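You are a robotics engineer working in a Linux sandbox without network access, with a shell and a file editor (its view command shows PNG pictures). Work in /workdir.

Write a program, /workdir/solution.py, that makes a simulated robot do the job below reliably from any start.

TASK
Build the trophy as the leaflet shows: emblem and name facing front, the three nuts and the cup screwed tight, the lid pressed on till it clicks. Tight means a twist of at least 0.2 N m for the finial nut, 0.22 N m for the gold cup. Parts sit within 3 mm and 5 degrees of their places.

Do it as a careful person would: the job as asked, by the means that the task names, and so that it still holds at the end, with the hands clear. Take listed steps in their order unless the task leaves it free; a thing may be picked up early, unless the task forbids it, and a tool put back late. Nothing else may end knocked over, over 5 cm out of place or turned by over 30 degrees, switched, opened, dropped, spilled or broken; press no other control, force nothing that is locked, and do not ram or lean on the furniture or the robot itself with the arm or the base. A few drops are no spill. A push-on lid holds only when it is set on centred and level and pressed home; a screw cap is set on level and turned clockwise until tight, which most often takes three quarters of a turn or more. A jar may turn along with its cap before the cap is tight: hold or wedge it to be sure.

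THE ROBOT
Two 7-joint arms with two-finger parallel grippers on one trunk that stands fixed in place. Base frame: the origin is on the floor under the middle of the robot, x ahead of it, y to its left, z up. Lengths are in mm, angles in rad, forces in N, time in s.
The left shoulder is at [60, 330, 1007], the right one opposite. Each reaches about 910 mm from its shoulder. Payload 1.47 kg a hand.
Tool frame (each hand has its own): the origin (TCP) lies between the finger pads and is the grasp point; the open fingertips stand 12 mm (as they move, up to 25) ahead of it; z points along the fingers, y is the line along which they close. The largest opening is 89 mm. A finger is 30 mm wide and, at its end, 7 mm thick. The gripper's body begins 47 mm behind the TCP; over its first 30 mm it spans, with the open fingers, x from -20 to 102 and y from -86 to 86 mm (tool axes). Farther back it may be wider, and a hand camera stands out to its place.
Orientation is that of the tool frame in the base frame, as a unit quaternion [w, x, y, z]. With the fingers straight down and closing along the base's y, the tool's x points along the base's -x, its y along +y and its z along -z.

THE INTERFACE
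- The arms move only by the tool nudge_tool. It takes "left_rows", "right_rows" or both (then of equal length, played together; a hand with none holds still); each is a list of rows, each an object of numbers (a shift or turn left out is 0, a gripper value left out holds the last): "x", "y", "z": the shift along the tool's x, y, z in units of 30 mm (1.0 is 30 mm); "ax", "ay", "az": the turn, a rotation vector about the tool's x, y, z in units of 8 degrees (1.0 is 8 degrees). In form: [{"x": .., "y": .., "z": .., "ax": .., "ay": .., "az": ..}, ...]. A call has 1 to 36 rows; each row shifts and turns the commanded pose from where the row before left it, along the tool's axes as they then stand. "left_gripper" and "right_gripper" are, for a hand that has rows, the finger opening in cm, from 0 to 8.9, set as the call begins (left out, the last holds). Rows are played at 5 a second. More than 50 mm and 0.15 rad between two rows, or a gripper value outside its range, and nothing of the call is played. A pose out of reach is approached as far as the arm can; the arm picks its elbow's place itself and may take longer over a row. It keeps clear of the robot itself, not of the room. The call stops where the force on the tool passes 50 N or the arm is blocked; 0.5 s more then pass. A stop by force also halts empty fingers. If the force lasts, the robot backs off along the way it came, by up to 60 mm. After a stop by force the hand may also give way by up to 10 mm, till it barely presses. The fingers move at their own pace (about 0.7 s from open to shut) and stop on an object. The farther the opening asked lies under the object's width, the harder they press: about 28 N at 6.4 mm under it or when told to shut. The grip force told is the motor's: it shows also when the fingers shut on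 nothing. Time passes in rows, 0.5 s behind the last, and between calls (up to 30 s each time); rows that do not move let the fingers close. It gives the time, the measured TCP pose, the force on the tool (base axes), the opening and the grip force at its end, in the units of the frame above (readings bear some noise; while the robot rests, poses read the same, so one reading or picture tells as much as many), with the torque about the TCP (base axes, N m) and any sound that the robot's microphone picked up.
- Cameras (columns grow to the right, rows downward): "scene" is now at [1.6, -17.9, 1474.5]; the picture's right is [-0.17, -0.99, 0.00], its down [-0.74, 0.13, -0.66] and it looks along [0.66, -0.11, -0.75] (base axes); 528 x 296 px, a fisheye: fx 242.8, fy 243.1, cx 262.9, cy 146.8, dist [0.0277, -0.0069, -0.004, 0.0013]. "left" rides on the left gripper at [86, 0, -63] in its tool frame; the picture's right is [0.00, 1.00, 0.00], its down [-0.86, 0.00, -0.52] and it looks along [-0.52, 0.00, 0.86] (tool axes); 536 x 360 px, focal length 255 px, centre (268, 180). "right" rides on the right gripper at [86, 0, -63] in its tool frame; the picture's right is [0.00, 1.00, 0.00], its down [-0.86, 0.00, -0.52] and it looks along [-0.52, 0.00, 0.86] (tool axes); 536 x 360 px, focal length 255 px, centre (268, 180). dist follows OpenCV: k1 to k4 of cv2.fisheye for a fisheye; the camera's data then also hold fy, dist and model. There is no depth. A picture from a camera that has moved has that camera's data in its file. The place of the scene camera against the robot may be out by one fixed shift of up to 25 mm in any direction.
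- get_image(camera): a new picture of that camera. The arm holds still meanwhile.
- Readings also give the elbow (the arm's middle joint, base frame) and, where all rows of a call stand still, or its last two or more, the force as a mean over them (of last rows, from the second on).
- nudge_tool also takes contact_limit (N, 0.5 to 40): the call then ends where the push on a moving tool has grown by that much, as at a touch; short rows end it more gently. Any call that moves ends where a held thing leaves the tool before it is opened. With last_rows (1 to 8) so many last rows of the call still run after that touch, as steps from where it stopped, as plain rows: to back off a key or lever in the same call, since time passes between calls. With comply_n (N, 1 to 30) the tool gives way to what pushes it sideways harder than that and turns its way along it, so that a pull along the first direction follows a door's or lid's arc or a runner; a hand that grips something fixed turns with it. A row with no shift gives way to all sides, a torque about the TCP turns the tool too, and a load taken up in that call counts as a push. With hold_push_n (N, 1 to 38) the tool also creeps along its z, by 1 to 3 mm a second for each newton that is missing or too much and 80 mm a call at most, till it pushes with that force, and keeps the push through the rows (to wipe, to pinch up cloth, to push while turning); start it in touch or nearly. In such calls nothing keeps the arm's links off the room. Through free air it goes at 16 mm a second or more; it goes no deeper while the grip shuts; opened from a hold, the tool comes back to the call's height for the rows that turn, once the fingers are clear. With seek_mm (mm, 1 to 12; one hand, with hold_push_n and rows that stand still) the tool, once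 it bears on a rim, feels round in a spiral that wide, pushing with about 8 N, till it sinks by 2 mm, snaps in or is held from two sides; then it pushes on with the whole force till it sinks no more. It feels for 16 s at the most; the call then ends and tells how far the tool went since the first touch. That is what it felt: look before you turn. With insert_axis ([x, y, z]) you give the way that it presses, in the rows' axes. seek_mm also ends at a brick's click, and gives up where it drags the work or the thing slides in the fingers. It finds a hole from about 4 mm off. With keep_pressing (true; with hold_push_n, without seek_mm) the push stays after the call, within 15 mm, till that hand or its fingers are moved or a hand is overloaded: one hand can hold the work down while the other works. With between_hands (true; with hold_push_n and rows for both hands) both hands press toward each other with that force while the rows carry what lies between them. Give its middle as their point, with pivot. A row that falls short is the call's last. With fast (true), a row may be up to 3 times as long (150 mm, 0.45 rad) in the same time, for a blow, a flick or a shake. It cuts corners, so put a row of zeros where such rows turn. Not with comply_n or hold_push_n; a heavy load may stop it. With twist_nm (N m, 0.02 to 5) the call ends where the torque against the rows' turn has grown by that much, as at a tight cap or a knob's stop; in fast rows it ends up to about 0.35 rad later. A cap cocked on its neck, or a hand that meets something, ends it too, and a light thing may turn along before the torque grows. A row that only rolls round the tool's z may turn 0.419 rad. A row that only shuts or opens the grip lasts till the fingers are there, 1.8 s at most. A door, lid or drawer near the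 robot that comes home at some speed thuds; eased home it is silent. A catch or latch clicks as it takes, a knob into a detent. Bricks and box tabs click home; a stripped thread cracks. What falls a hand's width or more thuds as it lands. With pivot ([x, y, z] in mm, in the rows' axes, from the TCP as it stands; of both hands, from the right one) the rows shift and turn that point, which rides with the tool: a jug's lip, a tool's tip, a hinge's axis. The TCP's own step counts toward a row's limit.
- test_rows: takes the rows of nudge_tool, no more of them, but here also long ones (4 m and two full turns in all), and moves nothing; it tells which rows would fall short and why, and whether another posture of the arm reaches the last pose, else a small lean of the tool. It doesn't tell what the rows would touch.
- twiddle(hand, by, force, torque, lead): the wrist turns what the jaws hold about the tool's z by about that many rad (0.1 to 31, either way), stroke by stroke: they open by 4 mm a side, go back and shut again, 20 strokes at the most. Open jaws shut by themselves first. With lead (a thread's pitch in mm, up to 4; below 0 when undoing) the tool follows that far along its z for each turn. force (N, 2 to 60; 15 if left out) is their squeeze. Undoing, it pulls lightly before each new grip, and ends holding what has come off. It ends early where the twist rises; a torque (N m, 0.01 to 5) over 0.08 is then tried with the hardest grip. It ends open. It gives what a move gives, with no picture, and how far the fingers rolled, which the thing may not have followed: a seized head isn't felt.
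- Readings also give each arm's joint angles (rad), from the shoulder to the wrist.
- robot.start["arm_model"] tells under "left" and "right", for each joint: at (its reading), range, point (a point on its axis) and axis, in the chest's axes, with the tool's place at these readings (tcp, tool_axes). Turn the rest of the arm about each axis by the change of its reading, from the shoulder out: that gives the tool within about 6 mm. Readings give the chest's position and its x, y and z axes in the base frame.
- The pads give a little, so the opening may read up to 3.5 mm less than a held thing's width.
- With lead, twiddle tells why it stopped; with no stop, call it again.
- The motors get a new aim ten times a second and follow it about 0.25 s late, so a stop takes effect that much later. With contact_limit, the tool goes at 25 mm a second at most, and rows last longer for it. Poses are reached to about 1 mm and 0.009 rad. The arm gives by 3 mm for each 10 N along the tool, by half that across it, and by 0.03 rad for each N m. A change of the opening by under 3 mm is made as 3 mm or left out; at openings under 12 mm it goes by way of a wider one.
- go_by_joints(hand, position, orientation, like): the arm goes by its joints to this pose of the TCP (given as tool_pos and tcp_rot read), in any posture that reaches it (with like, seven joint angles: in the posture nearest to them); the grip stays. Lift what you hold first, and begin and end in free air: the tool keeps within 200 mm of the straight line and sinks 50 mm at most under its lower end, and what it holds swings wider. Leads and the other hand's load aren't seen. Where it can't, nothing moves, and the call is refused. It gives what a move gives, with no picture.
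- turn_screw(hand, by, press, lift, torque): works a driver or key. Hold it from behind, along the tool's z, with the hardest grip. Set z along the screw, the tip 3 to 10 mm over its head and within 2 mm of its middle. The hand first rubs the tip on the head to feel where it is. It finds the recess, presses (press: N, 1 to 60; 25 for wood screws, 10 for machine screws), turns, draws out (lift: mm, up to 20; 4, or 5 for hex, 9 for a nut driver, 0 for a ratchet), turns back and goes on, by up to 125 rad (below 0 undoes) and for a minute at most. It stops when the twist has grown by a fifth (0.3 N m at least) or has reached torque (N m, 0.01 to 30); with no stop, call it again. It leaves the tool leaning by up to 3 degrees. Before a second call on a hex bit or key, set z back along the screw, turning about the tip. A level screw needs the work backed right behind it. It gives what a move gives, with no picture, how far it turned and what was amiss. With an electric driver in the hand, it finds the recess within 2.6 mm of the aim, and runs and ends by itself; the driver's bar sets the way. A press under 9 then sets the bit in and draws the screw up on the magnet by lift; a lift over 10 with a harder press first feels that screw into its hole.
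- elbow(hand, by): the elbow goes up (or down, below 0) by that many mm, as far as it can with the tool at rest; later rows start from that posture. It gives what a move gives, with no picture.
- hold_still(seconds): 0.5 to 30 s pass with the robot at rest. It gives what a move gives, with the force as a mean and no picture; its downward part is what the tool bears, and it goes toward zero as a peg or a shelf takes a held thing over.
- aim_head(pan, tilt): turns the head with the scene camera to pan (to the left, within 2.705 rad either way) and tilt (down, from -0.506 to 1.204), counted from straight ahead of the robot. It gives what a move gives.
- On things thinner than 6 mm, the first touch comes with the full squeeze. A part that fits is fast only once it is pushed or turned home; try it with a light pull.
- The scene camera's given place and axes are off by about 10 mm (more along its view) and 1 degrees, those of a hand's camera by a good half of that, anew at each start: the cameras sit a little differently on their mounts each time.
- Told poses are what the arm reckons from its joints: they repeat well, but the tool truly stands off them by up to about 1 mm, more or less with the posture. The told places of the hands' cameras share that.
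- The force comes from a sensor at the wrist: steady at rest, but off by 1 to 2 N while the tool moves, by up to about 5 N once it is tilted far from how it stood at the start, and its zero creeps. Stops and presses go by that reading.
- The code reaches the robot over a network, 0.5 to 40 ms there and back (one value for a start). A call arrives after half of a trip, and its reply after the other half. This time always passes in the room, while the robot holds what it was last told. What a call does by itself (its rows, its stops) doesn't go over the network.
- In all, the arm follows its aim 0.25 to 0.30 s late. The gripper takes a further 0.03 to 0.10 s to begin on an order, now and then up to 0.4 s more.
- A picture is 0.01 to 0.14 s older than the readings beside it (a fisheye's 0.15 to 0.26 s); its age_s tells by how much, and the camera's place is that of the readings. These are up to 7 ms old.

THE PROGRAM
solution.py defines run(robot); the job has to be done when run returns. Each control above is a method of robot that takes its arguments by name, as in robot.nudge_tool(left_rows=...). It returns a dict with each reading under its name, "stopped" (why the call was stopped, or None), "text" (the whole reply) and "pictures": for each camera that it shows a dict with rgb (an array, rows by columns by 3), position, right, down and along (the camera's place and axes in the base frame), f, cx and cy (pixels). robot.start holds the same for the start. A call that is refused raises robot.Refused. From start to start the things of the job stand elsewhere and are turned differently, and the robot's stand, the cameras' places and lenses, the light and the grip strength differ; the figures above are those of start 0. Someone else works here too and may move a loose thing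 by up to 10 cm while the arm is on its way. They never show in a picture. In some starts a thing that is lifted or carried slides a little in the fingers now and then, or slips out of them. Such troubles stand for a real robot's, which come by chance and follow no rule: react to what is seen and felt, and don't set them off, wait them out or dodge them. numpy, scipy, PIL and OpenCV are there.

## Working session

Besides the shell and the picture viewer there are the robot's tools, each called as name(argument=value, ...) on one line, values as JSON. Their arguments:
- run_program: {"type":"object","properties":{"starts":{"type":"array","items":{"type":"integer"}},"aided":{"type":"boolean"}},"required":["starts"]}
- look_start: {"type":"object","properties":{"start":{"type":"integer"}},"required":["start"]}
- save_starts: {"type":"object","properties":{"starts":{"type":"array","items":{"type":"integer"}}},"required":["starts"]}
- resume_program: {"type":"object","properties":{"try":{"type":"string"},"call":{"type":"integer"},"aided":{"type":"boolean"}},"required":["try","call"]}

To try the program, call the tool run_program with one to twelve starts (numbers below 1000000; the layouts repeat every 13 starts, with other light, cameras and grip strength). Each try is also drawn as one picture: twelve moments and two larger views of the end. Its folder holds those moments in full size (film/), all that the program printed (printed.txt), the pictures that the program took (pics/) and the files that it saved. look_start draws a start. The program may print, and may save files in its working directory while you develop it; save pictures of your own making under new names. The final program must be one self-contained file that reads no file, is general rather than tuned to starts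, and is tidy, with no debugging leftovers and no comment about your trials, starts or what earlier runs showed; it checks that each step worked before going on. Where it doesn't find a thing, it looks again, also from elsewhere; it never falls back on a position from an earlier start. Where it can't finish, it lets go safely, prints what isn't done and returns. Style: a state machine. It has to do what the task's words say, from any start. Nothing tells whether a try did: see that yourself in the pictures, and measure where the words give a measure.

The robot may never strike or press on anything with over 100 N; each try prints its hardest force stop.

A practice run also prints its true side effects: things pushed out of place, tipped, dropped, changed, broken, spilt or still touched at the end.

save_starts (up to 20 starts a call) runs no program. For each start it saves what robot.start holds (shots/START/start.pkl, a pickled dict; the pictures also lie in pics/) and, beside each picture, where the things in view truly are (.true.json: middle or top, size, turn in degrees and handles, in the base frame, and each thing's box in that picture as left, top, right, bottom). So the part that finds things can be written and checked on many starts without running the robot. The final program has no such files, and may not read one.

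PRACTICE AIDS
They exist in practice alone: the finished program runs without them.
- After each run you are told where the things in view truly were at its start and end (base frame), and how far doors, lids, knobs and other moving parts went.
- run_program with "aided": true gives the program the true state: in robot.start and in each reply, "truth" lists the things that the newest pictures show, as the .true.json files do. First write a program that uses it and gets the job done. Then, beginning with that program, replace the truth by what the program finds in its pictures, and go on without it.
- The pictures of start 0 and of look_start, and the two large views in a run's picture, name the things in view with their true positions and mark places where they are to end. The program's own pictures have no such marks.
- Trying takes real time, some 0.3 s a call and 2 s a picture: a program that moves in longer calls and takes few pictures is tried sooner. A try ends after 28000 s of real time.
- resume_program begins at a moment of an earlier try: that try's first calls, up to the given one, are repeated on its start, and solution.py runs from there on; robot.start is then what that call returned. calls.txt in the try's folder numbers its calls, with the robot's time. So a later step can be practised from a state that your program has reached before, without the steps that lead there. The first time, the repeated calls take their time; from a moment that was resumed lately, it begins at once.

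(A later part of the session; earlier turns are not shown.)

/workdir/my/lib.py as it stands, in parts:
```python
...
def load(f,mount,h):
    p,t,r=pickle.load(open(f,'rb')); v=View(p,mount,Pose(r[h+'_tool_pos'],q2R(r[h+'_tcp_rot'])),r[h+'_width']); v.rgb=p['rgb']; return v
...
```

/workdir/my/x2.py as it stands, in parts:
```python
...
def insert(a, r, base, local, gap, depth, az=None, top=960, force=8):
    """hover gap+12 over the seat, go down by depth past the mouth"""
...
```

```bash
cd /workdir; cat src/e_plan.py
```

```text
# ---------------------------------------------------------------- the leaflet

class Grip:
    """A way to hold a part: its width there, the fingertips' height on it, and how the hand may stand to it.

    `bearings` are the hand's azimuths against the part's own axes, None if any will do.
    `square` tells that the fingers turn the part square to themselves; `play` is how far they open to let go.
    """

    def __init__(self, width, low, tilts, bearings=None, square=False, play=10):
        self.width, self.low, self.tilts = width, low, tilts
        self.bearings, self.square, self.play = bearings, square, play
        self.opening = min(width + 18, 89)

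    def tool(self, part, azimuth, tilt):
        back, R = np.clip(tilt / 3.5, -8, 8), pointing(azimuth, tilt)
        height = self.low + (16 - abs(back)) * abs(math.sin(math.radians(tilt)))
        return Pose(part.p + height * Z - R @ (-back, 0, fingertip(self.width)), R)

    def tilted(self, tilts):
        return Grip(self.width, self.low, tilts, self.bearings, self.square, self.play)


class Clasp(Grip):
    """A way to hold a part however it lies: about a point of its axis, closing across that axis or along it.

    `lean` is how far from upright the part may be let go, and still come to stand.
    """

    def __init__(self, width, height, lean=0, bearings=range(0, 360, 15), lengthwise=False):
        super().__init__(width, height, range(-180, 180, 10), (0, 180) if lengthwise else bearings, square=True)
        self.centre, self.lean, self.axes = height * Z, lean, turn(X, 90 * lengthwise)
        self.opening = min(width + (28 if width > 50 else 16), 89)
        aside, depth = np.array(list(itertools.product((0, 6, -6, 10, -10, 13, -13, 15, -15), (10, 7, 5, 3, 1.2)))).T
        self.offsets = np.c_[aside, 0 * aside, fingertip(width) - depth]  # where that point may lie between the pads
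        self.firmness = np.minimum(16 - abs(aside), 7) + np.minimum(depth, 7)


MILD, ANY = (0, 8, 16, 24, 32), (0, 8, 16, 24, 32, 40, 44, 48, -12, -24)
GRIPS = {PLATE: Grip(4.2, 16, [0], (-90, 90), square=True),
         MEDALLION: Grip(9, 48, [0], (-90, 90), square=True, play=6),
         RING: Grip(35, 1.5, MILD),
         GREEN_COLUMN: Grip(26, 44, MILD),
         BLUE_COLUMN: Grip(26, 44, MILD),
         DECK: Grip(33.5, 12.5, MILD),
         NUT: Grip(25.7, 3, [0]),
         STEM: Grip(30.8, 1.5, MILD),
         COLLAR: Grip(29, 1.5, MILD),
         CUP: Grip(60.8, 45, [0], [*range(60, 121, 15), *range(-120, -59, 15)], play=17),
         LID: Grip(14.6, 18.5, MILD)}
SHIFTING_GRIPS = {shape: grip.tilted(ANY) for shape, grip in GRIPS.items() if shape is not PLATE}
SHIFTING_GRIPS[MEDALLION] = Grip(42, 26, ANY, (0, 180), square=True)
SHIFTING_GRIPS[CUP] = Grip(60.8, 50, ANY, [*range(45, 136, 9), *range(-135, -44, 9)])
COLUMN_CLASPS = Clasp(26, 56), Clasp(26, 42), Clasp(26, 25), Clasp(69.8, 35, lengthwise=True)
CLASPS = {PLATE: [Clasp(4.2, 26, 0, (-90, 90)), *(Clasp(80, height, 0, (0, 180)) for height in (20, 32))],
          MEDALLION: [Clasp(9, 50, 0, (-90, 90)), Clasp(42, 35.7, 10, (0, 180)), Clasp(22, 9, 10, (0, 90, 180, 270))],
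          RING: [Clasp(35, 6, 50), Clasp(11.7, 6, lengthwise=True)],
          GREEN_COLUMN: COLUMN_CLASPS,
          BLUE_COLUMN: COLUMN_CLASPS,
          DECK: [Clasp(33.5, 22.5, 10)],
          NUT: [Clasp(25.7, 7, 40)],
          STEM: [Clasp(30.8, 3, 30)],
          COLLAR: [Clasp(29, 5, 50), Clasp(9.7, 5, lengthwise=True)],
          CUP: [Clasp(60.8, 56, 10), Clasp(60.8, 64.5, 10)],
          LID: [Clasp(60.4, 6.5, 50), Clasp(14.6, 26, 20)]}


class Step:
    """One part to fit. `seat` is its place on the base; `entry` is how far above that it meets its rod, slot or thread.

    `drop` is how far above the seat the hand has to stop; `yaws` are the turns at which the part may be set on.
    """

    def __init__(self, where, shape, seat, entry, drop=0, yaws=range(-165, 166, 15), finish='slide'):
        self.name, self.shape, self.seat = f'{where} {shape.name}'.strip(), shape, np.array(seat, float)
        self.entry, self.drop, self.yaws, self.finish = entry, drop, yaws, finish


def on_rods(tier, shapes, height, **details):
    return [Step(f'{tier} {where}'.strip(), shape, rod + height * Z, ROD_TOP - height, **details)
            for where, shape, rod in zip(('rear', 'right', 'left'), shapes, RODS)]


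STEPS = [Step('', PLATE, (SLOT_X, 0, SLAB_TOP), 7.5, yaws=[0], finish='slot'),
         Step('', MEDALLION, (0, 0, SLAB_TOP), 7.5, drop=1.5, yaws=[0], finish='slot'),
         *on_rods('lower', [RING] * 3, SLAB_TOP, drop=48),
         *on_rods('', [GREEN_COLUMN, BLUE_COLUMN, BLUE_COLUMN], 41),
         *on_rods('upper', [RING] * 3, 111),
         Step('', DECK, 123 * Z, 18, yaws=(0, 120, -120)),
         *on_rods('', [NUT] * 3, 132.5, drop=8.5, yaws=[160], finish='screw'),
         Step('', STEM, 147.5 * Z, 43.5),
         Step('', COLLAR, 173.3 * Z, 17.7),
         Step('', CUP, 183 * Z, 8, drop=8, yaws=[34], finish='screw'),
         Step('', LID, 244.2 * Z, 4.8, finish='press')]


# ---------------------------------------------------------------- planning

WORK = np.array([635, -56, 0])  # where the base is within an upright hand's reach, and still wholly on the table
FRONT, RIGHT, LEFT = 546, -630, 590  # the table's edges
PICK_HOVER, SEAT_HOVER = 55, 14


class Bench:
    """What is known of the table: the base with the parts fitted to it, the loose things, the leaflet behind."""

    def __init__(self):
        self.table, self.base, self.fitted, self.loose = 740, None, [], []
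        self.seated = False  # the next step's part has been left at its seat
        self.drags = 0  # how often the base has been drawn toward the work place
        self.deck_shift = np.zeros(3)  # the deck has some play on the rods
        self.passing = []  # things that are about where they are taken to be, and have yet to be looked at
        self.last_held = {}  # for each kind, its pose when it last left the fingers
        self.failures = []  # the stances of plans that went wrong
        self.dead_ends = []  # the spots that were searched in vain
        self.ys = np.arange(-60, 520, 12)
        self.back = np.full(len(self.ys), 765.0)  # up to this x, the table is known to be free of the leaflet

    @property
    def step(self):
        return STEPS[len(self.fitted)]

    def seat(self, step, yaw=0):
        on_deck = step.seat[2] > 120 and flat(step.seat) < 1
        return (self.base.pose @ upright(step.seat, yaw)).shifted(self.deck_shift * on_deck)

    @property
    def trophy(self):
        return [self.base] + [Thing(step.shape, self.seat(step)) for step in self.fitted] if self.base else []

    @property
    def on_seat(self):
        return [Thing(self.step.shape, self.seat(self.step, self.step.yaws[0]))] if self.seated else []

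    @property
    def known(self):
        return self.trophy + self.on_seat + self.loose

    def solids(self, things=None):
        return [points for thing in (self.known if things is None else things) for points in thing.solids]

    def obstacles(self, without=None):
        leaflet = [np.c_[self.back + 0.55 * h, self.ys, np.full(len(self.ys), self.table + h)]
                   for h in range(0, 300, 12)]
        handles = [way for part in self.trophy + self.on_seat if part.shape is CUP for way in all_ways_round(part, 20)]
        things = self.known + self.passing + handles
        return np.vstack(leaflet + [thing.skin for thing in things if thing is not without])

    def depth(self, y):
        """The x up to which the table is known to be free of the leaflet."""
        return np.interp(y, self.ys, self.back, left=2000)

    def missing(self):
        """The kinds of which not every one is accounted for."""
        shapes = [thing.shape for thing in self.trophy + self.loose]
        return [kind for kind, count in KIT.items() if shapes.count(kind) < count]

    def lacking(self):
        return [kind for kind in self.missing() if kind is not HOLDER]

    def add(self, thing):
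        """Takes over a thing that has been found; says whether one of its kind was missing."""
        x, y, _ = thing.middle
        if thing.shape is FULL_HOLDER:
            return self.add(Thing(HOLDER, thing.pose)) and self.add(Thing(PLATE, thing.pose.shifted(6 * Z)))
        if thing.shape not in self.missing() or not (FRONT - 15 < x < 1000 and RIGHT < y < LEFT + 90):
            return False
        if self.in_holder(thing):
            thing.pose.p[2] = self.table + 6
        if thing.shape is PLATE and thing.pose.lean > 45 and PLATE in self.last_held:  # it topples over its long edge
            thing = max(thing, thing.flipped(X), key=lambda plate: plate.pose.R[:, 1] @ self.last_held[PLATE].R[:, 1])
        if thing.shape is BASE:
            self.base = thing
        else:
            self.loose.append(thing)
            self.back = np.maximum(self.back, x + 25 - 0.35 * abs(self.ys - y))
        return True

    def in_holder(self, thing):
        return thing.shape is PLATE and thing.pose.lean < 1 and any(
            flat(thing.pose.p - holder.pose.p) < 6 for holder in self.spares(HOLDER))

    def confirm(self, views, thing, covers=()):
        """Says whether the views show a loose thing at its place, and sets that place right if so."""
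        if not self.in_holder(thing):
            return shows(views, thing, covers)
        whole = Thing(FULL_HOLDER, thing.pose.shifted(-6 * Z))
        there = shows(views, whole, covers)
        thing.pose = whole.pose.shifted(6 * Z)
        return there

    def forget(self, thing):
        self.loose = [other for other in self.loose if other is not thing]

    def doubt(self, thing):
        """Has a loose thing looked for anew."""
        if thing in self.loose:
            self.forget(thing)
            self.passing = [thing]

    def review(self, views):
        """Drops the things that the views no longer show, and adds the missing ones that can only stand upright."""
        known = self.known

        def stays(thing):
            others = [other for other in known if other is not thing and other.shape not in (BASE, DECK, HOLDER)]
            return self.confirm(views, thing, self.solids(others))

        self.loose = list(filter(stays, self.loose))
        if self.base and not self.fitted and not self.seated and not stays(self.base):
            self.base = None
        kinds = [kind for kind in self.missing() if kind in (BASE, HOLDER)] if known else LAID_OUT
        if HOLDER in kinds and PLATE in self.missing():
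            kinds.append(FULL_HOLDER)
        for thing in survey(views, kinds, self.table, coloured_solids(self.trophy + self.loose)):
            self.add(thing)

    def resting_places(self):
        """Points just above the table, and all over the trophy."""
        table = box(np.arange(FRONT - 5, 960, 5), np.arange(RIGHT, LEFT + 90, 5), self.table + np.array([3, 12, 21]))
        span = np.arange(-100, 101, 5)
        return np.vstack([table, self.base.pose(box(span, span, np.arange(33, 160, 9)))])

    def spares(self, shape):
        return [thing for thing in self.loose if thing.shape is shape]

    def fallen(self):
        return [thing for thing in self.loose if thing.pose.lean > 1 or thing.pose.p[2] > self.table + 8]

    def neighbours(self, thing):
        """The loose things that stand close to this one, the nearest first."""
        tree = cKDTree(thing.skin[:, :2])
        gaps = {other: tree.query(other.skin[:, :2])[0].min() for other in self.loose if other is not thing}
        return sorted((other for other in gaps if gaps[other] < 40), key=gaps.get)

    def zone(self, centre, radius):
        """A round patch of the table, short of the leaflet."""
        points = lathe((radius, self.table), at=centre * (1, 1, 0))
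        points[:, 0] = np.minimum(points[:, 0], self.depth(points[:, 1]))
        return points

    @property
    def base_placed(self):
        """Whether the base stands near enough to the work place; the last few millimetres are hard to take out."""
        off = max(flat((self.base.pose.p - WORK) * (1, 0.5, 0)), abs(self.base.pose.yaw))
        return bool(self.fitted) or off < min(2 + self.drags, 6)

    def sweep(self):
        """The corners of the base where it stands and at the work place."""
        corners = box((-88, 82), (-81, 81), [0])
        return np.vstack([self.base.pose(corners), corners + WORK + self.table * Z])

    def sweep_gap(self, points):
        sides = ConvexHull(self.sweep()[:, :2]).equations
        return (points[..., :2] @ sides[:, :2].T + sides[:, 2]).max(-1)

    def in_the_way(self):
        """The loose things that the base would push, or that would be hard to take from beside the trophy."""
        return [thing for thing in self.loose if self.sweep_gap(thing.skin).min() < (-2 if thing.shape is DECK else 10)
                or flat(thing.pose.p - WORK) < 138]

    def free_spots(self, thing, arm):
        """Places for a thing that leave room round it and that the arm reaches with an upright hand, the best first."""
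        radius = thing.shape.radius
        spots = box(np.arange(FRONT, 780, 15), np.arange(RIGHT, 500, 15), [self.table])
        gaps = cKDTree(self.obstacles(thing)[:, :2]).query(spots[:, :2])[0]
        gaps = np.min([gaps, spots[:, 0] - FRONT, spots[:, 1] - RIGHT], 0) - radius
        merits = np.minimum(gaps, 45) - 0.05 * np.linalg.norm(spots - thing.pose.p, axis=1)
        apart = (np.linalg.norm((spots - WORK)[:, :2], axis=1) > 150 + radius) & (self.sweep_gap(spots) > 35 + radius)
        for i in np.argsort(-merits):
            if apart[i] and gaps[i] > 15 and arm.slack(Pose(spots[i] + 150 * Z, pointing(0))) > 15:
                yield spots[i]

    def route(self, arm, goal, opening):
        """The lowest clear way to a pose, as the poses of its rise and those of the rest."""
        points = self.obstacles()
        tree = cKDTree(points) if arm.load else None
        hanging = arm.load.skin if arm.load else box((-16, 16), (-50, 50), [25])

        def gap(poses, width):
            gaps = [arm.room(pose, width, points) for pose in poses]
            gaps += [tree.query(pose(hanging), distance_upper_bound=25)[0].min() for pose in poses if tree]
            return min(gaps, default=25)

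        best, tried = (4, None), None
        for height in range(40 if arm.load else 85, 400, 15):
            lifts = [max(self.table + height - end(hanging)[:, 2].min(), 0) for end in (arm.aim, goal)]
            if lifts == tried:
                continue
            tried, first, last = lifts, arm.aim.shifted(lifts[0] * Z), goal.shifted(lifts[1] * Z)
            rise, over, fall = ([arm.within_reach(pose) for pose in arm.line(b, step, a)] if needed else []
                                for a, b, step, needed in ((arm.aim, first, 22, lifts[0]), (first, last, 30, True),
                                                           (last, goal, 22, lifts[1])))
            least = min(gap(over, max(opening, arm.opening)), gap(rise, arm.opening) + 9, gap(fall, opening) + 9)
            if least > best[0]:
                best = least, (rise, over + fall)
            if least > 12:
                break
        if best[1] is None:
            raise Trouble(f'there is no clear way for the {arm.name} hand')
        return best[1]


class Plan:
    """How an arm takes a thing, and where it takes it: to a step's seat, or to a spot on the table in some attitude."""

    def __init__(self, arm, thing, grip, tool, attitude=np.eye(3)):
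        self.arm, self.thing, self.grip, self.attitude = arm, thing, grip, attitude
        self.step = self.place = None
        any_way_round = not thing.shape.period and not isinstance(grip, Clasp)
        self.facing = upright((0, 0, 0), (azimuth_of(tool) - thing.pose.yaw) * any_way_round)
        self.hold = tool.inverse @ self.part
        self.stance = thing.shape, arm, round(tilt_of(tool.R) / 8), round(azimuth_of(tool) / 30)

    @property
    def part(self):
        """The part's pose where it is; a round one that stands counts as facing the hand's way."""
        return self.thing.pose @ self.facing

    @property
    def tool(self):
        return self.part @ self.hold.inverse

    @property
    def manner(self):
        """What all plans share that hold the part alike."""
        return self.arm, self.thing.shape, *np.round(self.hold.R, 2).flat


def feasible(bench, options):
    """Of the options (effort, plan), those within reach: the ones with ample room first, and among them the easiest."""
    rated = []
    for effort, plan in options:
        arm, tool = plan.arm, plan.tool
        slack = min(arm.slack(tool), arm.slack(tool.shifted(PICK_HOVER * Z)))
        if slack > 1:
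            effort += (0.08 * abs(azimuth_of(tool) - arm.radial(tool.p)) + max(12 - slack, 0)
                       + 0.05 * abs(tool.p[1] - arm.shoulder[1]) + 0.1 * flat(plan.part.p - WORK)
                       + 5 * bench.failures.count(plan.stance))
            rated.append((effort, plan))
    obstacles, tight = functools.cache(bench.obstacles), []
    for _, plan in sorted(rated, key=lambda entry: entry[0]):
        tools = [plan.tool.shifted(h * Z) for h in (0, 28, PICK_HOVER)]
        gap = min(plan.arm.room(tool, plan.grip.opening, obstacles(plan.thing)) for tool in tools)
        if gap > 13:
            yield plan
        elif gap > 3:
            tight.append((gap - bench.failures.count(plan.stance), plan))
    for _, plan in sorted(tight, key=lambda entry: -entry[0]):
        yield plan


def picks(arms, things, grip):
    """The options for taking one of these standing things."""
    for thing, arm, tilt in itertools.product(things, arms, grip.tilts):
        for azimuth in [thing.pose.yaw + b for b in grip.bearings] if grip.bearings else range(-165, 166, 15):
            yield abs(tilt), Plan(arm, thing, grip, grip.tool(thing.pose, azimuth, tilt))


def rightings(bench, arms, thing, stand):
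    """The options for taking a fallen thing so that it can be stood up or, if not `stand`, be laid on its side."""
    shape, points = thing.shape, thing.skin
    lying = thing.pose.lean if abs(thing.pose.lean - 90) < 20 else 90

    def passes(tool, clasp):
        return clearance(tool, clasp.width + 8, points) > 0.5 and all(
            clearance(tool.shifted(h * Z), clasp.opening, points) > 1.5 for h in (0, 10, 20, 35))

    for clasp in CLASPS[shape]:
        for aside, angle in itertools.product(clasp.bearings, clasp.tilts):
            grasp = clasp.axes @ pointing(aside, angle)  # the tool's axes in the part's
            first = thing.pose.R @ grasp
            if abs(first[2, 1]) > 0.55 or not -36 < tilt_of(first) < 82:
                continue
            ways = {}
            for last in (pointing(0, tilt) for tilt in range(-30, 81, 10)):
                place = laid(shape, bench.table * Z, last @ grasp.T)
                if place.lean > clasp.lean + 1 if stand else abs(place.lean - lying) > 6:
                    continue
                effort = (tilt_of(first) ** 2 + tilt_of(last) ** 2) / 150
                effort += 0.3 * place.lean * stand + 60 * abs(first[2, 1])
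                lowest = np.min([pose(clasp.centre)[2] - clasp.offsets @ R[2] - underhang(R, clasp.width)
                                 for pose, R in ((thing.pose, first), (place, last))], 0)
                for i in np.flatnonzero(lowest > bench.table + 0.4):
                    way = effort - 3 * clasp.firmness[i], i, place.R
                    ways[clasp.offsets[i, 0]] = min(way, ways.get(clasp.offsets[i, 0], way), key=lambda w: w[0])
            for effort, i, attitude in sorted(ways.values(), key=lambda w: w[0]):
                tool = Pose(thing.pose(clasp.centre) - first @ clasp.offsets[i], first)
                if passes(tool, clasp):
                    yield from ((effort, Plan(arm, thing, clasp, tool, attitude)) for arm in arms)
                    break


def landing(arm, hold, opening, places, heights, obstacles):
    """The best of these poses for a held part that has to pass through the heights above it; None if none will do."""
    best = -np.inf, None
    for place in places:
        tools = [(place @ hold.inverse).shifted(h * Z) for h in heights]
        slack = min(map(arm.slack, tools))
        if slack > 0:
            gap = min(arm.room(tool, opening, obstacles) for tool in tools)
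            merit = min(gap, 12) + min(slack, 12) / 2 - 0.03 * abs(azimuth_of(tools[0]) - arm.radial(place.p))
            if gap > 1 and merit > best[0]:
                best = merit, place
    return best[1]


def first_with_place(plans, place_for):
    """The first of the plans for which a place is found; None if there is none."""
    failed = set()
    for plan in plans:
        if plan.manner not in failed:
            plan.place = place_for(plan)
            if plan.place:
                return plan
            failed.add(plan.manner)
    return None


def plan_step(bench, arms, step, spares):
    """A plan that takes a spare part straight to the step's seat."""
    grip, seats = GRIPS[step.shape], [bench.seat(step, yaw) for yaw in step.yaws]

    def seat_for(plan):
        plan.step = step
        return landing(plan.arm, plan.hold, grip.width + grip.play, seats, (step.drop, step.entry + SEAT_HOVER),
                       bench.obstacles(plan.thing))

    def wound_back(options):  # the wrist needs room to turn the part, and should have it from the time it takes it
        for effort, plan in options:
            azimuth = plan.hold.inverse.yaw + step.yaws[0]
            if azimuth > 0:
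                yield effort + 0.15 * abs(azimuth - azimuth_of(plan.tool)), plan

    options = picks(arms, spares, grip)
    return first_with_place(feasible(bench, wound_back(options) if step.finish == 'screw' else options), seat_for)


def spot_for(bench, arms, plan):
    """Where the plan's part can be set down, handy for what is to be done with it next; None if nowhere."""
    arm, thing, obstacles = plan.arm, plan.thing, bench.obstacles(plan.thing)
    home = arms[1] if thing.shape in (DECK, NUT, STEM, COLLAR, CUP, LID) else arms[0]

    def any_way(*_):
        return range(-180, 180, 20)

    def top_aside(spot, user):  # the top of a lying part points to where a hand can lean over to take it
        hands = [Pose(spot + 25 * Z, pointing(user.radial(spot) + aside, -30))
                 for aside in (-100, -70, -40, 40, 70, 100)]
        return [azimuth_of(hand) - bearing(plan.attitude[:, 2]) for hand in hands
                if user.slack(hand.shifted(70 * Z)) > 5 and user.room(hand, 89, obstacles) > 10]

    users = [home] + [arm] * (isinstance(plan.grip, Clasp) and arm is not home)
    for yaws, user in itertools.product([top_aside] * (Pose(R=plan.attitude).lean > 60) + [any_way], users):
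        for spot in itertools.islice(bench.free_spots(thing, user), 50):
            places = [laid(thing.shape, spot, turn(Z, yaw) @ plan.attitude) for yaw in yaws(spot, user)]
            place = landing(arm, plan.hold, plan.grip.opening, places, (0, PICK_HOVER), obstacles)
            if place:
                return place
    return None


def plan_shift(bench, arms, things):
    """A plan that sets one of these standing things down at a handier place."""
    plans = (plan for thing in things if thing.shape in SHIFTING_GRIPS and thing not in bench.fallen()
             for plan in feasible(bench, picks(arms, [thing], SHIFTING_GRIPS[thing.shape])))
    return first_with_place(plans, functools.partial(spot_for, bench, arms))


def plan_righting(bench, arms, thing):
    """A plan that stands a fallen thing up, or else lays it down so that it can be stood up next."""
    plans = (plan for stand in (True, False) for plan in feasible(bench, rightings(bench, arms, thing, stand)))
    return first_with_place(plans, functools.partial(spot_for, bench, arms))
```

```bash
cd /workdir; cat src/f_job.py
```

```text
# ---------------------------------------------------------------- the job

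# Views for the left hand, as (place, azimuth, tilt); the right hand takes their mirror images.
SURVEY = [((720, 400, 1010), 5, 31), ((720, 140, 1010), -15, 25), ((640, 230, 930), -85, 12),
          ((640, 260, 930), 70, 12), ((780, 280, 930), 0, 34), ((690, 300, 930), 0, 0)]
SEARCH = [((620, 520, 960), 0, 10), ((770, 470, 950), 20, 34), ((590, 300, 960), 0, 0), ((590, 130, 950), -30, 0),
          ((760, 120, 950), -40, 34), ((580, 40, 930), -80, 10)]
HOPS = [(0, 0), (1.2, 0), (-1.2, 0), (0, 0), (0, 1.4), (0, -1.4), (1.2, 1.4), (1.2, -1.4), (-1.2, -1.4), (-1.2, 1.4),
        (2.4, 0), (-2.4, 0), (0, 3), (0, -3), (0, 4.6), (0, -4.6)]
PITCH = 1.25
CREEP = 1.2  # dragged sideways, the base lags: the pads creep along its frame
CUP_TWIST = 0.4  # N m; the task asks for 0.22
NUT_TWISTS = 0.3, 0.3, 0.25, 0.25, 0.22, 0.22  # it asks for 0.2; weak fingers slip on the nut before the higher ones
LID_PUSH = 44  # N
MOST_DETOURS, MOST_STROKES = 24, 16  # for one step


class Builder:
    """The state machine: each state does one piece of the job, checks it, and returns the next state."""

    def __init__(self, robot):
        self.robot, self.bench = robot, Bench()
        self.arms = Arm(robot, 'left'), Arm(robot, 'right')
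        self.arm = self.arms[0]  # the one at work; the other one rests
        self.plan = None
        self.fastened = False  # the part that has been left at its seat needs nothing more
        self.located_by = None  # the arm whose camera last placed the base
        self.fresh = False  # nothing has been moved since the last survey
        self.detours = self.searches = self.strokes = 0

    def run(self):
        state = self.ready
        while state:
            try:
                state = state()
            except (Trouble, self.robot.Refused) as trouble:
                print('Setback:', trouble)
                self.detours += 1
                if isinstance(trouble, Slip):
                    state = self.lose
                else:
                    state = self.recover if self.detours <= MOST_DETOURS else self.give_up

    # ------------------------------------------------------------ moving and looking

    def use(self, arm):
        if arm is not self.arm:
            self.travel(self.arm.rest)
            self.arm = arm
        return arm

    def travel(self, goal, opening=None):
        arm = self.arm
        if arm.contorted and not arm.load:
            self.straighten()
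        rise, rest = self.bench.route(arm, goal, opening or arm.opening)
        if opening and rise:
            arm.follow(rise)
            rise = []
        arm.follow(rise + rest, opening)

    def straighten(self):
        """Takes the arm up high and into its usual posture."""
        arm = self.arm
        high = Pose((*arm.aim.p[:2], self.bench.table + 380), arm.aim.R)
        arm.play([arm.within_reach(pose) for pose in arm.line(high, 25)])
        arm.go_by_joints(arm.rest.shifted(100 * Z))

    def look_from(self, pose):
        """A picture from this pose, or from as near above it as there is room."""
        obstacles = self.bench.obstacles()
        poses = (self.arm.within_reach(pose.shifted(lift * Z)) for lift in range(0, 300, 15))
        self.travel(next((p for p in poses if clearance(p, 89, obstacles) > 20), self.arm.rest), 89)
        return self.arm.look()

    def locate(self):
        """Places the base anew, by a look from above it. Returns that view."""
        arm, bench = self.arm, self.bench
        base, *parts = bench.trophy + bench.on_seat
        top = max(thing.skin[:, 2].max() for thing in [base] + parts)
        guide = next((part for part in parts if part.shape is DECK), base)
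        covers = bench.solids(part for part in parts if part is not guide and part.middle[2] > guide.pose.p[2])
        for aside in 0, -50, 50:
            view = self.look_from(Pose((*base.pose.p[:2], top + 60), pointing(arm.radial(base.pose.p) + aside, 17)))
            trial = Thing(guide.shape, guide.pose)
            (share, seen), = fit([view], [trial], [freedom(x=5, y=5, rz=4 * (guide is base))], (10, 6, 3, 2), covers)
            if share > 0.45 and seen > 40:
                break
        else:
            raise Trouble(f'the {guide.shape.name} is not where it was')
        if guide is base:
            base.pose = trial.pose
        else:
            shift = (trial.pose.p - base.pose.p) * (1, 1, 0)
            bench.deck_shift = shift / max(flat(shift), 1)
            base.pose = base.pose.shifted(shift - bench.deck_shift)
        self.located_by = arm
        return view

    def look_at_seat(self):
        """Places the base anew. Returns that view, and the part at its seat, turned as the view shows it."""
        view = self.locate()
        part, = self.bench.on_seat
        if part.shape is CUP:
            blinds = {view: view.hidden()}
            part = max(all_ways_round(part, 5), key=lambda cup: coverage(cup, blinds))
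        return view, part

    def seek(self, spot):
        """Takes a close look at a spot from three sides; says whether one of the missing things is there."""
        bench = self.bench
        arm = self.use(min(self.arms, key=lambda a: flat(spot - a.shoulder) - 60 * (a is self.arm)))
        axes = [pointing(arm.radial(spot) + aside, tilt) for aside, tilt in ((-115, 0), (0, 8), (115, 0))]
        if azimuth_of(arm.aim) > arm.radial(spot):
            axes.reverse()
        views = [self.look_from(Pose(spot - R @ (-13, 0, 100), R)) for R in axes]
        least = 0.55 if spot[0] < bench.depth(spot[1]) else 0.7  # the leaflet bears pictures of the parts
        thing = examine(views, spot, bench.lacking(), bench.known, bench.table, least)
        found = thing is not None and bench.add(thing)
        if not found:
            bench.dead_ends.append(spot)
        return found

    def check_zone(self, view, zone):
        if not self.fresh and strays(view, zone, self.bench.solids()):
            raise Trouble('something has been put in the way')

    def check_hold(self):
        """Looks whether a tall part has swung round in the fingers, and if so, takes over how it sits now."""
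        arm, seen = self.arm, self.arm.held
        if seen.shape.height > 30 and seen.shape not in (DECK, LID):
            (share, _), = fit([arm.look()], [seen], [freedom(x=3, z=3, ry=4, axes=arm.pose.R)], spans=(10, 6, 3, 2))
            if share > 0.7 and np.linalg.norm(rotvec(seen.pose.R.T @ arm.held.pose.R)) > math.radians(5):
                arm.load.pose = arm.pose.inverse @ seen.pose
                return False
        return True

    def above_place(self):
        arm = self.arm
        return (arm.pose @ (arm.load.pose if arm.load else self.plan.hold)).p[2] - self.plan.place.p[2]

    def over_place(self, height):
        """The tool's pose that holds the part at this height above its place."""
        return (self.plan.place @ self.arm.load.pose.inverse).shifted(height * Z)

    def find_slot(self, entry, drop):
        """Lets the held part down into a slot; where it meets the rim, it tries again a little to the side."""
        arm, rim = self.arm, entry
        for offset in HOPS:
            arm.settle(self.over_place(rim + 4).shifted(self.plan.place.R @ (*offset, 0)), within=0.4)
            arm.lower(rim + 4 - drop + 2 * (not drop), 4, 1)
            if self.above_place() < rim - 3.5:
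                return True
            rim = max(rim, self.above_place())
            arm.nudge(4 * Z)
        return False

    def withstands_pull(self, weight, by):
        """Pulls lightly on the gripped part; says whether it is fast."""
        self.arm.nudge(by * Z)
        fast = self.arm.force[2] < weight - 2.5
        self.arm.nudge((-4 if fast else 2) * Z)
        return fast

    def twist_cup(self):
        """Turns the cup a little further, in small steps; says whether it got tight."""
        arm, width = self.arm, self.plan.grip.width
        arm.set_grip(width + 8)
        zero = arm.moment[2]
        arm.set_grip(width - 20)
        for _ in range(25):
            arm.spin(-1.2)
            if arm.moment[2] - zero >= CUP_TWIST:
                return True
        return False

    def twist_nut(self):
        """Turns a nut further with the hardest grip; says whether it got tight."""
        for twist in NUT_TWISTS:
            self.arm.twiddle(by=0.9, force=25, torque=twist, lead=PITCH)
            if 'torque asked for' in self.arm.stopped:
                if twist == NUT_TWISTS[-1]:  # and as much more as the fingers carry
                    self.arm.twiddle(by=0.5, force=25, torque=NUT_TWISTS[0], lead=PITCH)
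                return True
        return False

    def let_go(self, opening, lift):
        arm = self.arm
        if arm.load:
            self.bench.last_held[arm.load.shape], arm.load = arm.held.pose, None
        arm.set_grip(opening)
        arm.move(arm.within_reach(arm.aim.shifted(lift * Z)))

    # ------------------------------------------------------------ states: finding out what to do

    def ready(self):
        for arm in self.arms:
            arm.go_by_joints(arm.rest)
        return self.take_stock

    def take_stock(self):
        """Looks over the table with both hands' cameras, and from more places while something is missing."""
        bench, views = self.bench, []
        for stations in SURVEY, SEARCH:
            for arm in sorted(self.arms, key=lambda a: a is not self.arm):
                self.use(arm)
                views += [self.look_from(Pose((x, y * arm.side, z), pointing(azimuth * arm.side, tilt)))
                          for (x, y, z), azimuth, tilt in stations]
                if not arm.mount.known:
                    own = [view for view in views if view.mount is arm.mount]
                    bench.table = calibrate(own, bench.table) or bench.table
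            if all(arm.mount.known for arm in self.arms):
                bench.review(views)
            if bench.base and bench.lacking():
                spots = clues(views, bench.known, bench.resting_places())
                for spot in sorted(spots, key=lambda s: sum(flat(s - other) < 20 for other in bench.dead_ends))[:4]:
                    if bench.lacking() and all(flat(spot - thing.middle) > 15 for thing in bench.fallen()):
                        self.seek(spot)
            if not bench.lacking():
                break
        if bench.base is None:
            raise Trouble('the base is not to be seen')
        self.fresh, self.located_by = True, None
        return self.inspect

    def inspect(self):
        """Looks at the trophy; a step counts as done when its part is seen at its seat."""
        bench, step = self.bench, self.bench.step
        bench.seated = bench.seated and step.shape in bench.missing()
        if bench.seated:
            view, part = self.look_at_seat()
            if not shows([view], part, least=1.15 - 0.15 * self.fastened):
                if not self.fresh:
                    raise Trouble(f'the {step.name} is not to be seen at its seat')
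                bench.seated = self.fastened
        if bench.seated and not self.fastened and step.finish in ('screw', 'press'):
            return self.regrip
        if bench.seated:
            print('Fitted:', step.name)
            bench.fitted.append(step)
            self.detours = self.searches = 0
        bench.seated = self.fastened = False
        return self.choose if len(bench.fitted) < len(STEPS) else self.park

    def choose(self):
        """Decides what comes next: to stand up what has fallen, make room, bring the base near, or fit a part."""
        bench, arms, step = self.bench, self.arms, self.bench.step
        bench.passing = []
        if self.detours > MOST_DETOURS:
            return self.give_up
        for thing in bench.fallen():
            self.plan = plan_righting(bench, arms, thing) or plan_shift(bench, arms, bench.neighbours(thing))
            if self.plan:
                return self.fetch
        if not bench.base_placed:
            self.plan = plan_shift(bench, arms, bench.in_the_way())
            return self.fetch if self.plan else self.drag
        spares = [thing for thing in bench.spares(step.shape) if thing not in bench.fallen()]
        if not spares:
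            self.searches += 1
            if self.searches > 3:
                print(f'The {step.name} is not to be found, or cannot be taken where it lies.')
                return self.give_up
            return self.take_stock
        self.plan = (plan_step(bench, arms, step, spares) or plan_shift(bench, arms, spares)
                     or plan_righting(bench, arms, spares[0]) or plan_shift(bench, arms, bench.neighbours(spares[0])))
        if not self.plan:
            raise Trouble(f'there is no way to take the {step.name}')
        if self.plan.step and self.located_by is not self.use(self.plan.arm):
            self.locate()
        return self.fetch

    # ------------------------------------------------------------ states: handling

    def drag(self):
        """Draws the base to the work place by the frame of its slot."""
        arm, bench = self.use(self.arms[1]), self.bench
        self.check_zone(self.locate(), bench.sweep())
        base = bench.base
        tool = base.pose @ Pose((SLOT_X, 0, SLAB_TOP + 1 + fingertip(15)), pointing(-90))
        self.travel(tool.shifted(25 * Z), 32)
        if not shows([arm.look()], base):
            raise Trouble('the base has been moved')
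        tool = base.pose @ Pose((SLOT_X, 0, SLAB_TOP + 1 + fingertip(15)), pointing(-90))
        arm.move(tool.shifted(20 * Z))
        arm.lower(20, 6, 4)
        if arm.pose.p[2] > tool.p[2] + 3:
            raise Trouble('the fingers met something above the slot')
        arm.set_grip(5)
        if abs(arm.opening - 14) > 4:
            raise Trouble('the fingers missed the slot')
        hold = arm.pose.inverse @ base.pose
        goal = upright(base.pose.p + (WORK - base.pose.p) * (1, CREEP, 0)) @ hold.inverse
        self.fresh = False
        if arm.play(arm.line(goal, 6)):
            for _ in range(2):
                arm.nudge(np.clip(goal.p - arm.pose.p, -6, 6) * (1, 1, 0))
        arm.nudge(arm.pose.p - arm.aim.p)
        moved = arm.pose @ hold
        base.pose = upright(base.pose.p + (moved.p - base.pose.p) * (1, 1 / CREEP, 0), moved.yaw)
        self.let_go(32, 25)
        self.detours += 1
        bench.drags += 1
        self.locate()
        return self.choose

    def fetch(self):
        """Takes the planned thing off the table."""
        plan, bench = self.plan, self.bench
        arm, thing, grip = self.use(plan.arm), plan.thing, plan.grip
        self.travel(plan.tool.shifted(PICK_HOVER * Z), grip.opening)
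        view = arm.look()
        if not bench.confirm([view], thing):
            raise Trouble(f'the {thing.shape.name} is not where it was')
        self.check_zone(view, bench.zone(thing.middle, thing.shape.radius + 45))
        tool, self.fresh = plan.tool, False
        arm.move(tool.shifted(40 * Z))
        arm.lower(arm.pose.p[2] - tool.p[2], 5, 5)
        if arm.pose.p[2] > tool.p[2] + 3:
            raise Trouble(f'the fingers met something on their way down to the {thing.shape.name}')
        arm.set_grip(grip.width - 8)
        if abs(arm.opening - grip.width) > 2.8:
            raise Trouble(f'the fingers missed the {thing.shape.name}')
        hold = arm.pose.inverse @ plan.part
        hold = Pose((hold.p[0], plan.hold.p[1], hold.p[2]), plan.hold.R if grip.square else hold.R)
        arm.take(Thing(thing.shape, hold))
        bench.forget(thing)
        arm.move(arm.aim.shifted(40 * Z))
        return self.offer if plan.step else self.set_down

    def set_down(self):
        """Puts the held part on the table, and looks how it has come to rest."""
        arm = self.arm
        self.detours += 1
        self.travel(self.over_place(PICK_HOVER))
        self.check_hold()
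        arm.move(self.over_place(25))
        if not arm.lower(35, 4, 3) or self.above_place() > 12:
            raise Trouble(f'the {arm.load.shape.name} did not come to rest')
        thing, = self.bench.passing = [arm.held]
        self.let_go(self.plan.grip.opening, PICK_HOVER)
        if not self.seek(thing.middle):
            raise Trouble(f'the {thing.shape.name} is not where it was set down')
        return self.choose

    def offer(self):
        """Brings the held part over its seat."""
        plan, step = self.plan, self.plan.step
        plan.place = self.bench.seat(step, min(step.yaws, key=lambda yaw: abs(wrap(
            yaw + self.bench.base.pose.yaw - plan.place.yaw))))
        self.travel(self.over_place(step.entry + SEAT_HOVER))
        if not self.check_hold():
            raise Trouble(f'the {step.name} has slid in the fingers')
        self.arm.settle(self.over_place(step.entry + 8))
        finishes = {'slot': self.slot_in, 'slide': self.slide_on, 'screw': self.start_thread, 'press': self.press}
        return finishes[step.finish]

    def leave_on_seat(self):
        step, grip = self.plan.step, self.plan.grip
        self.bench.seated = self.fastened = True
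        self.let_go(grip.width + grip.play, step.entry + SEAT_HOVER - self.above_place())
        return self.inspect

    def slot_in(self):
        step = self.plan.step
        if not self.find_slot(step.entry, step.drop):
            raise Trouble(f'the {step.name} does not go into its slot')
        return self.leave_on_seat

    def slide_on(self):
        """Lets the part down over its rod, feeling for the way where it meets the rod's end."""
        arm, step = self.arm, self.plan.step
        if arm.lower(16, 5, 1.5):
            arm.play([arm.aim], hold_push_n=8, seek_mm=4, insert_axis=(arm.aim.R.T @ -Z).tolist())
        if self.above_place() > step.entry - 5:
            raise Trouble(f'the {step.name} does not go on')
        for _ in range(4):
            before = self.above_place()
            if before < step.drop + 2:
                break
            arm.nudge(0.3 * arm.force * (1, 1, 0) + 1.5 * Z)
            arm.lower(before - step.drop + 1.5 + 2 * (not step.drop), 6, 3)
            if self.above_place() > before - 1:
                break
        return self.leave_on_seat

    def start_thread(self):
        """Sets the part on its thread and turns it till a light pull shows that the thread has taken."""
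        arm, step = self.arm, self.plan.step
        for offset in [(0, 0)] + [2.2 * turn(Z, angle)[:2, 0] for angle in (0, 180, 90, 270)]:
            if flat(offset):
                arm.settle(self.over_place(step.entry + 8).shifted((*offset, 0)))
            weight = arm.force[2]
            arm.lower(17, 4, 1)
            arm.nudge(-1.5 * Z)
            stroke = min(azimuth_of(arm.aim) - arm.azimuths(arm.aim.p)[0], 280)
            arm.spin(-stroke, stroke / 360 * PITCH)
            if self.withstands_pull(weight, 5.5):
                arm.load, self.bench.seated, self.strokes = None, True, 0
                return self.wind
            arm.spin(stroke)
        raise Trouble(f'the thread of the {step.name} does not take')

    def wind(self):
        """Gives the part one stroke down its thread; once the twist rises, it is to be tightened."""
        arm, step, grip = self.arm, self.plan.step, self.plan.grip
        self.strokes += 1
        if self.strokes > MOST_STROKES:
            raise Trouble(f'the {step.name} does not get tight')
        start, (least, most) = arm.aim, arm.azimuths(arm.aim.p)
        end = most - 195 if step.shape is CUP else least + 2
        if step.shape is not CUP:
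            arm.spin(most - 4 - azimuth_of(start), grip=grip.width + 8)
        elif azimuth_of(start) < end + 10:  # the fingers go back half a turn, over its handles
            back = [Pose(start.p + 22 * Z, turn(Z, angle) @ start.R) for angle in np.linspace(0, 180, 9)]
            arm.play([start] * 3 + back, grip.width + grip.play)
            if arm.lower(22, 5, 5.5):
                raise Trouble('the fingers do not get down beside the cup')
        stroke = azimuth_of(arm.aim) - end
        return self.wind if arm.spin(-stroke, stroke / 360 * PITCH, grip.width - 20, twist_nm=0.13) else self.tighten

    def tighten(self):
        """Turns the part on till the wrist feels the twist that is asked for, and checks that it is down."""
        step, grip = self.plan.step, self.plan.grip
        if not (self.twist_cup() if step.shape is CUP else self.twist_nut()):
            return self.wind
        height = self.above_place()
        self.let_go(grip.width + grip.play, step.entry + SEAT_HOVER)
        if height > 4:
            raise Trouble(f'the {step.name} has stuck above its seat')
        self.fastened = True
        return self.inspect

    def press(self):
        """Sets the lid on and presses it straight down till it clicks."""
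        arm = self.arm
        weight = arm.force * 1
        arm.lower(17, 5, 1)
        touch = arm.aim
        while not self.fastened and arm.force[2] - weight[2] < LID_PUSH and touch.p[2] - arm.aim.p[2] < 45:
            arm.nudge(0.3 * (arm.force - weight) * (1, 1, 0) - 4 * Z)
            self.fastened = 'snap' in arm.text or 'click' in arm.text
        arm.play(arm.line(Pose((*touch.p[:2], arm.pose.p[2]), touch.R), 12))
        if not self.fastened:
            raise Trouble('the lid does not click')
        return self.leave_on_seat

    def regrip(self):
        """Takes hold again of a part that sits at its seat and is not yet fastened; a loose one is set on anew."""
        plan, bench = self.plan, self.bench
        arm, grip = self.use(plan.arm), plan.grip
        _, part = self.look_at_seat()
        azimuth = wrap(part.pose.yaw + 90 - 30, 180) + 30 if part.shape is CUP else -120
        tool = arm.within_reach(grip.tool(part.pose.shifted(2 * Z), azimuth, 0))
        if part.shape is LID:
            tool = (plan.place @ plan.hold.inverse).shifted(2 * Z)
        self.travel(tool.shifted(20 * Z), grip.width + grip.play)
        self.fresh = False
        if arm.lower(20, 5, 4):
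            raise Trouble(f'the fingers do not get down beside the {plan.step.name}')
        weight = arm.force[2]
        arm.set_grip(grip.width - 8)
        bench.seated = abs(arm.opening - grip.width) < 4
        if not bench.seated:
            raise Trouble(f'the {plan.step.name} is not at its seat')
        if self.withstands_pull(weight, 4):
            self.strokes = 0
            return self.leave_on_seat if part.shape is LID else self.wind
        arm.take(Thing(part.shape, plan.hold))
        bench.seated = False
        raise Trouble(f'the {plan.step.name} lay loose on its seat')

    # ------------------------------------------------------------ states: mending and ending

    def lose(self):
        """Opens the hand that a part has slipped from. Just over its seat, the part may have dropped onto that."""
        plan = self.plan
        self.bench.seated = bool(plan.step) and flat(self.arm.held.pose.p - plan.place.p) < 15
        self.let_go(plan.grip.width + plan.grip.play, 10)
        return self.take_stock

    def recover(self):
        """Takes a held part back to where it was; with empty hands, looks at everything anew."""
        arm, bench, plan = self.arm, self.bench, self.plan
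        if plan:
            bench.failures.append(plan.stance)
        if arm.load:
            if flat(arm.held.pose.p - plan.place.p) < 30:
                clear = plan.step.entry + SEAT_HOVER if plan.step else PICK_HOVER
                arm.move(arm.aim.shifted(max(clear - self.above_place(), 0) * Z))
            if arm.contorted:
                self.straighten()
            tried = flat(plan.place.p - plan.part.p) < 1
            plan.place = tried and spot_for(bench, self.arms, plan) or plan.part
            plan.step, self.located_by = None, None
            return self.set_down
        arm.set_grip(max(arm.opening + 10, plan.grip.width + plan.grip.play if plan else 0))
        if plan:
            bench.doubt(plan.thing)
        return self.take_stock

    def park(self):
        self.travel(self.arm.rest)
        print('The trophy is built.')

    def give_up(self):
        """Lets go where nothing falls far, and tells what is left."""
        arm = self.arm
        print('Not done:', ', '.join(step.name for step in STEPS[len(self.bench.fitted):]))
        try:
            if arm.load:
                arm.lower(arm.held.pose.p[2] - self.bench.table + 5, 4, 5)
                self.let_go(arm.opening + 12, PICK_HOVER)
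            self.travel(arm.rest)
        except (Trouble, self.robot.Refused) as trouble:
            print('The hand stays where it is:', trouble)


def run(robot):
    Builder(robot).run()
```

```bash
cd /workdir; cat runs/031_start108/printed.txt; wc -l runs/031_start108/calls.txt; ls runs/031_start108/film; ls runs/031_start108/pics | head -20; cat my/cr.py
```

```text
Setback: the fingers missed the nut
Fitted: name plate
Fitted: medallion
Fitted: lower rear ring
Fitted: lower right ring
Setback: the ring left the fingers
Fitted: lower left ring
Fitted: rear green column
Fitted: right blue column
Setback: the blue column left the fingers
Fitted: left blue column
Fitted: upper rear ring
Fitted: upper right ring
Fitted: upper left ring
Fitted: deck
Fitted: rear nut
Fitted: right nut
Fitted: left nut
Fitted: stem
Fitted: collar
Fitted: cup
Fitted: lid
The trophy is built.
684 runs/031_start108/calls.txt
00_0s.png
01_44s.png
02_114s.png
03_166s.png
04_233s.png
05_328s.png
06_474s.png
07_657s.png
08_908s.png
09_1069s.png
10_1263s.png
11_1450s.png
000_left.json
000_left.png
000_right.json
000_right.png
000_scene.json
000_scene.png
005_left.json
005_left.png
007_left.json
007_left.png
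010_left.json
010_left.png
012_left.json
012_left.png
015_left.json
015_left.png
017_left.json
017_left.png
021_right.json
021_right.png
import pickle,glob,cv2,numpy as np,re
def crop(run,n,c,half=45,out=230):
    p,t,r=pickle.load(open(glob.glob(f'/workdir/runs/{run}/p{n:04d}_*')[0],'rb'))
    d=np.array(c)-p['position']; u=p['cx']+p['f']*(d@p['right'])/(d@p['along']); v=p['cy']+p['f']*(d@p['down'])/(d@p['along'])
    h=int(half*p['f']/(d@p['along']))
    if not(0<u<536 and 0<v<360): return None
    im=np.ascontiguousarray(cv2.resize(cv2.getRectSubPix(p['rgb'],(2*h,2*h),(u,v)),(out,out),interpolation=cv2.INTER_CUBIC)[...,::-1]); cv2.putText(im,str(n),(3,14),0,0.45,(0,0,255),1); return im
def sheet(ims,cols):
    ims=[i for i in ims if i is not None]
    while len(ims)%cols: ims.append(ims[0]*0)
    cv2.imwrite('/workdir/my/v.png',np.vstack([np.hstack(ims[i:i+cols]) for i in range(0,len(ims),cols)]))
def pics(run,a,b,h=''): return [n for n in sorted(int(f.split('/p')[-1][:4]) for f in glob.glob(f'/workdir/runs/{run}/p[0-9]*{h}*.pkl')) if a<=n<=b]
```

```bash
cd /workdir; cut -c1-200 runs/031_start108/calls.txt | grep -n -i "stop\|force" | head -40; head -c 1500 runs/031_start108/calls.txt
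```

```text
1 3.4 s go_by_joints
2 6.5 s go_by_joints
3 8.3 s nudge_tool
4 8.3 s get_image
5 10.8 s nudge_tool
6 10.8 s get_image
7 13.5 s nudge_tool
8 13.5 s get_image
9 18.4 s nudge_tool
10 18.4 s get_image
11 21.2 s nudge_tool
12 21.2 s get_image
13 22.9 s nudge_tool
14 22.9 s get_image
15 32.4 s nudge_tool
16 34.2 s nudge_tool
17 34.2 s get_image
18 36.7 s nudge_tool
19 36.7 s get_image
20 39.4 s nudge_tool
21 39.4 s get_image
22 44.4 s nudge_tool
23 44.4 s get_image
24 47.1 s nudge_tool
25 47.1 s get_image
26 48.7 s nudge_tool
27 48.8 s get_image
28 79.5 s nudge_tool
29 83.5 s nudge_tool
30 83.5 s get_image
31 84.6 s nudge_tool
32 86.8 s nudge_tool
33 88.3 s nudge_tool
34 89.5 s nudge_tool
35 91.7 s nudge_tool
36 91.7 s get_image
37 92.8 s nudge_tool
38 95.5 s nudge_tool
39 96.5 s nudge_tool
40 97.9 s nudge_tool
41 101.5 s nudge_tool
42 101.5 s get_image
43 105.4 s nudge_tool
44 105.4 s get_image
45 109.3 s nudge_tool
46 109.3 s get_image
47 113.9 s nudge_tool
48 117.7 s nudge_tool
49 117.7 s get_image
50 118.8 s nudge_tool
51 121.0 s nudge_tool
52 122.0 s nudge_tool
53 122.9 s nudge_tool
54 124.4 s nudge_tool
55 127.4 s nudge_tool
56 127.4 s get_image
57 130.0 s nudge_tool
58 130.0 s get_image
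59 132.7 s nudge_tool
60 132.7 s get_image
61 137.8 s nudge_tool
62 137.8 s get_image
63 140.5 s nudge_tool
64 140.5 s get_image
65 142.3 s nudge_tool
66 142.3 s get_image
67 144.8 s nudge_tool
68 146.6 s nudge_tool
69 146.7 s get_image
70 149.1 s nudge_tool
71 149.1 s get_image
72 151.9 s nu
```

```bash
cd /workdir; cat runs/031_start108/pics/005_left.json; cat > my/cp.py <<'E'
import json,glob,cv2,numpy as np,sys
def crop(f,c,half=60,out=260):
    p=json.load(open(f.replace('.png','.json')))
    for k in ('position','right','down','along'): p[k]=np.array(p[k])
    d=np.array(c)-p['position']; 
    if d@p['along']<20: return None
    u=p['cx']+p['f']*(d@p['right'])/(d@p['along']); v=p['cy']+p['f']*(d@p['down'])/(d@p['along'])
    h=int(half*p['f']/(d@p['along']))
    if not(20<u<516 and 20<v<340): return None
    im=cv2.resize(cv2.getRectSubPix(cv2.imread(f),(2*h,2*h),(u,v)),(out,out),interpolation=cv2.INTER_CUBIC); cv2.putText(im,f.split('/')[-1][:-4],(3,14),0,0.45,(0,0,255),1); return im,np.linalg.norm(d)
def sheet(ims,cols):
    while len(ims)%cols: ims.append(ims[0]*0)
    cv2.imwrite('/workdir/my/v.png',np.vstack([np.hstack(ims[i:i+cols]) for i in range(0,len(ims),cols)]))
E
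python3 - <<'E'
import sys; sys.path.insert(0,'/workdir/my')
from cp import *
fs=sorted(glob.glob('/workdir/runs/031_start108/pics/*_[lr]*.png'))
for f in fs:
    r=crop(f,(563,-56,785))
    if r: print(f.split('/')[-1],int(r[1]),end='; ')
E
```

```text
{"position": [761.5, 402.8, 1107.8], "right": [0.0849, -0.9964, -0.0009], "down": [-0.9964, -0.0849, 0.009], "along": [-0.0089, 0.0002, -1.0], "f": 254.8, "cx": 268.0, "cy": 180.0, "age_s": 0.106}000_left.png 411; 000_right.png 376; 007_left.png 420; 023_right.png 386; 033_right.png 384; 037_left.png 201; 061_right.png 160; 072_right.png 386; 081_right.png 385; 087_left.png 419; 100_right.png 194; 103_right.png 183; 107_right.png 132; 111_right.png 159; 132_right.png 346; 134_right.png 154; 147_right.png 275; 151_left.png 271; 160_left.png 139; 169_left.png 273; 178_left.png 179; 200_left.png 273; 217_left.png 270; 233_left.png 271; 247_left.png 419; 261_right.png 386; 270_right.png 384; 273_left.png 300; 283_left.png 272; 298_left.png 272; 306_left.png 324; 316_left.png 272; 318_left.png 329; 324_left.png 289; 337_left.png 272; 351_left.png 421; 364_right.png 385; 375_right.png 385; 407_left.png 273; 416_left.png 266; 425_left.png 272; 441_left.png 272; 456_left.png 272; 476_left.png 271; 479_right.png 274; 494_right.png 319; 541_right.png 320; 576_right.png 319; 616_right.png 319; 631_right.png 318; 647_right.png 319; 663_right.png 383; 676_right.png 309; 721_right.png 373; 739_right.png 404; 
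```

```bash
cd /workdir; python3 - <<'E'
import sys; sys.path.insert(0,'/workdir/my')
from cp import *
ims=[]
for n in '151_left 169_left 200_left 217_left 233_left 283_left 298_left 316_left 337_left 407_left 425_left 441_left 456_left 476_left 479_right 494_right 541_right 647_right 676_right 739_right'.split():
    ims.append(crop(f'/workdir/runs/031_start108/pics/{n}.png',(575,-56,785),65,300)[0])
sheet(ims,5)
E
```

```text
(no output)
```

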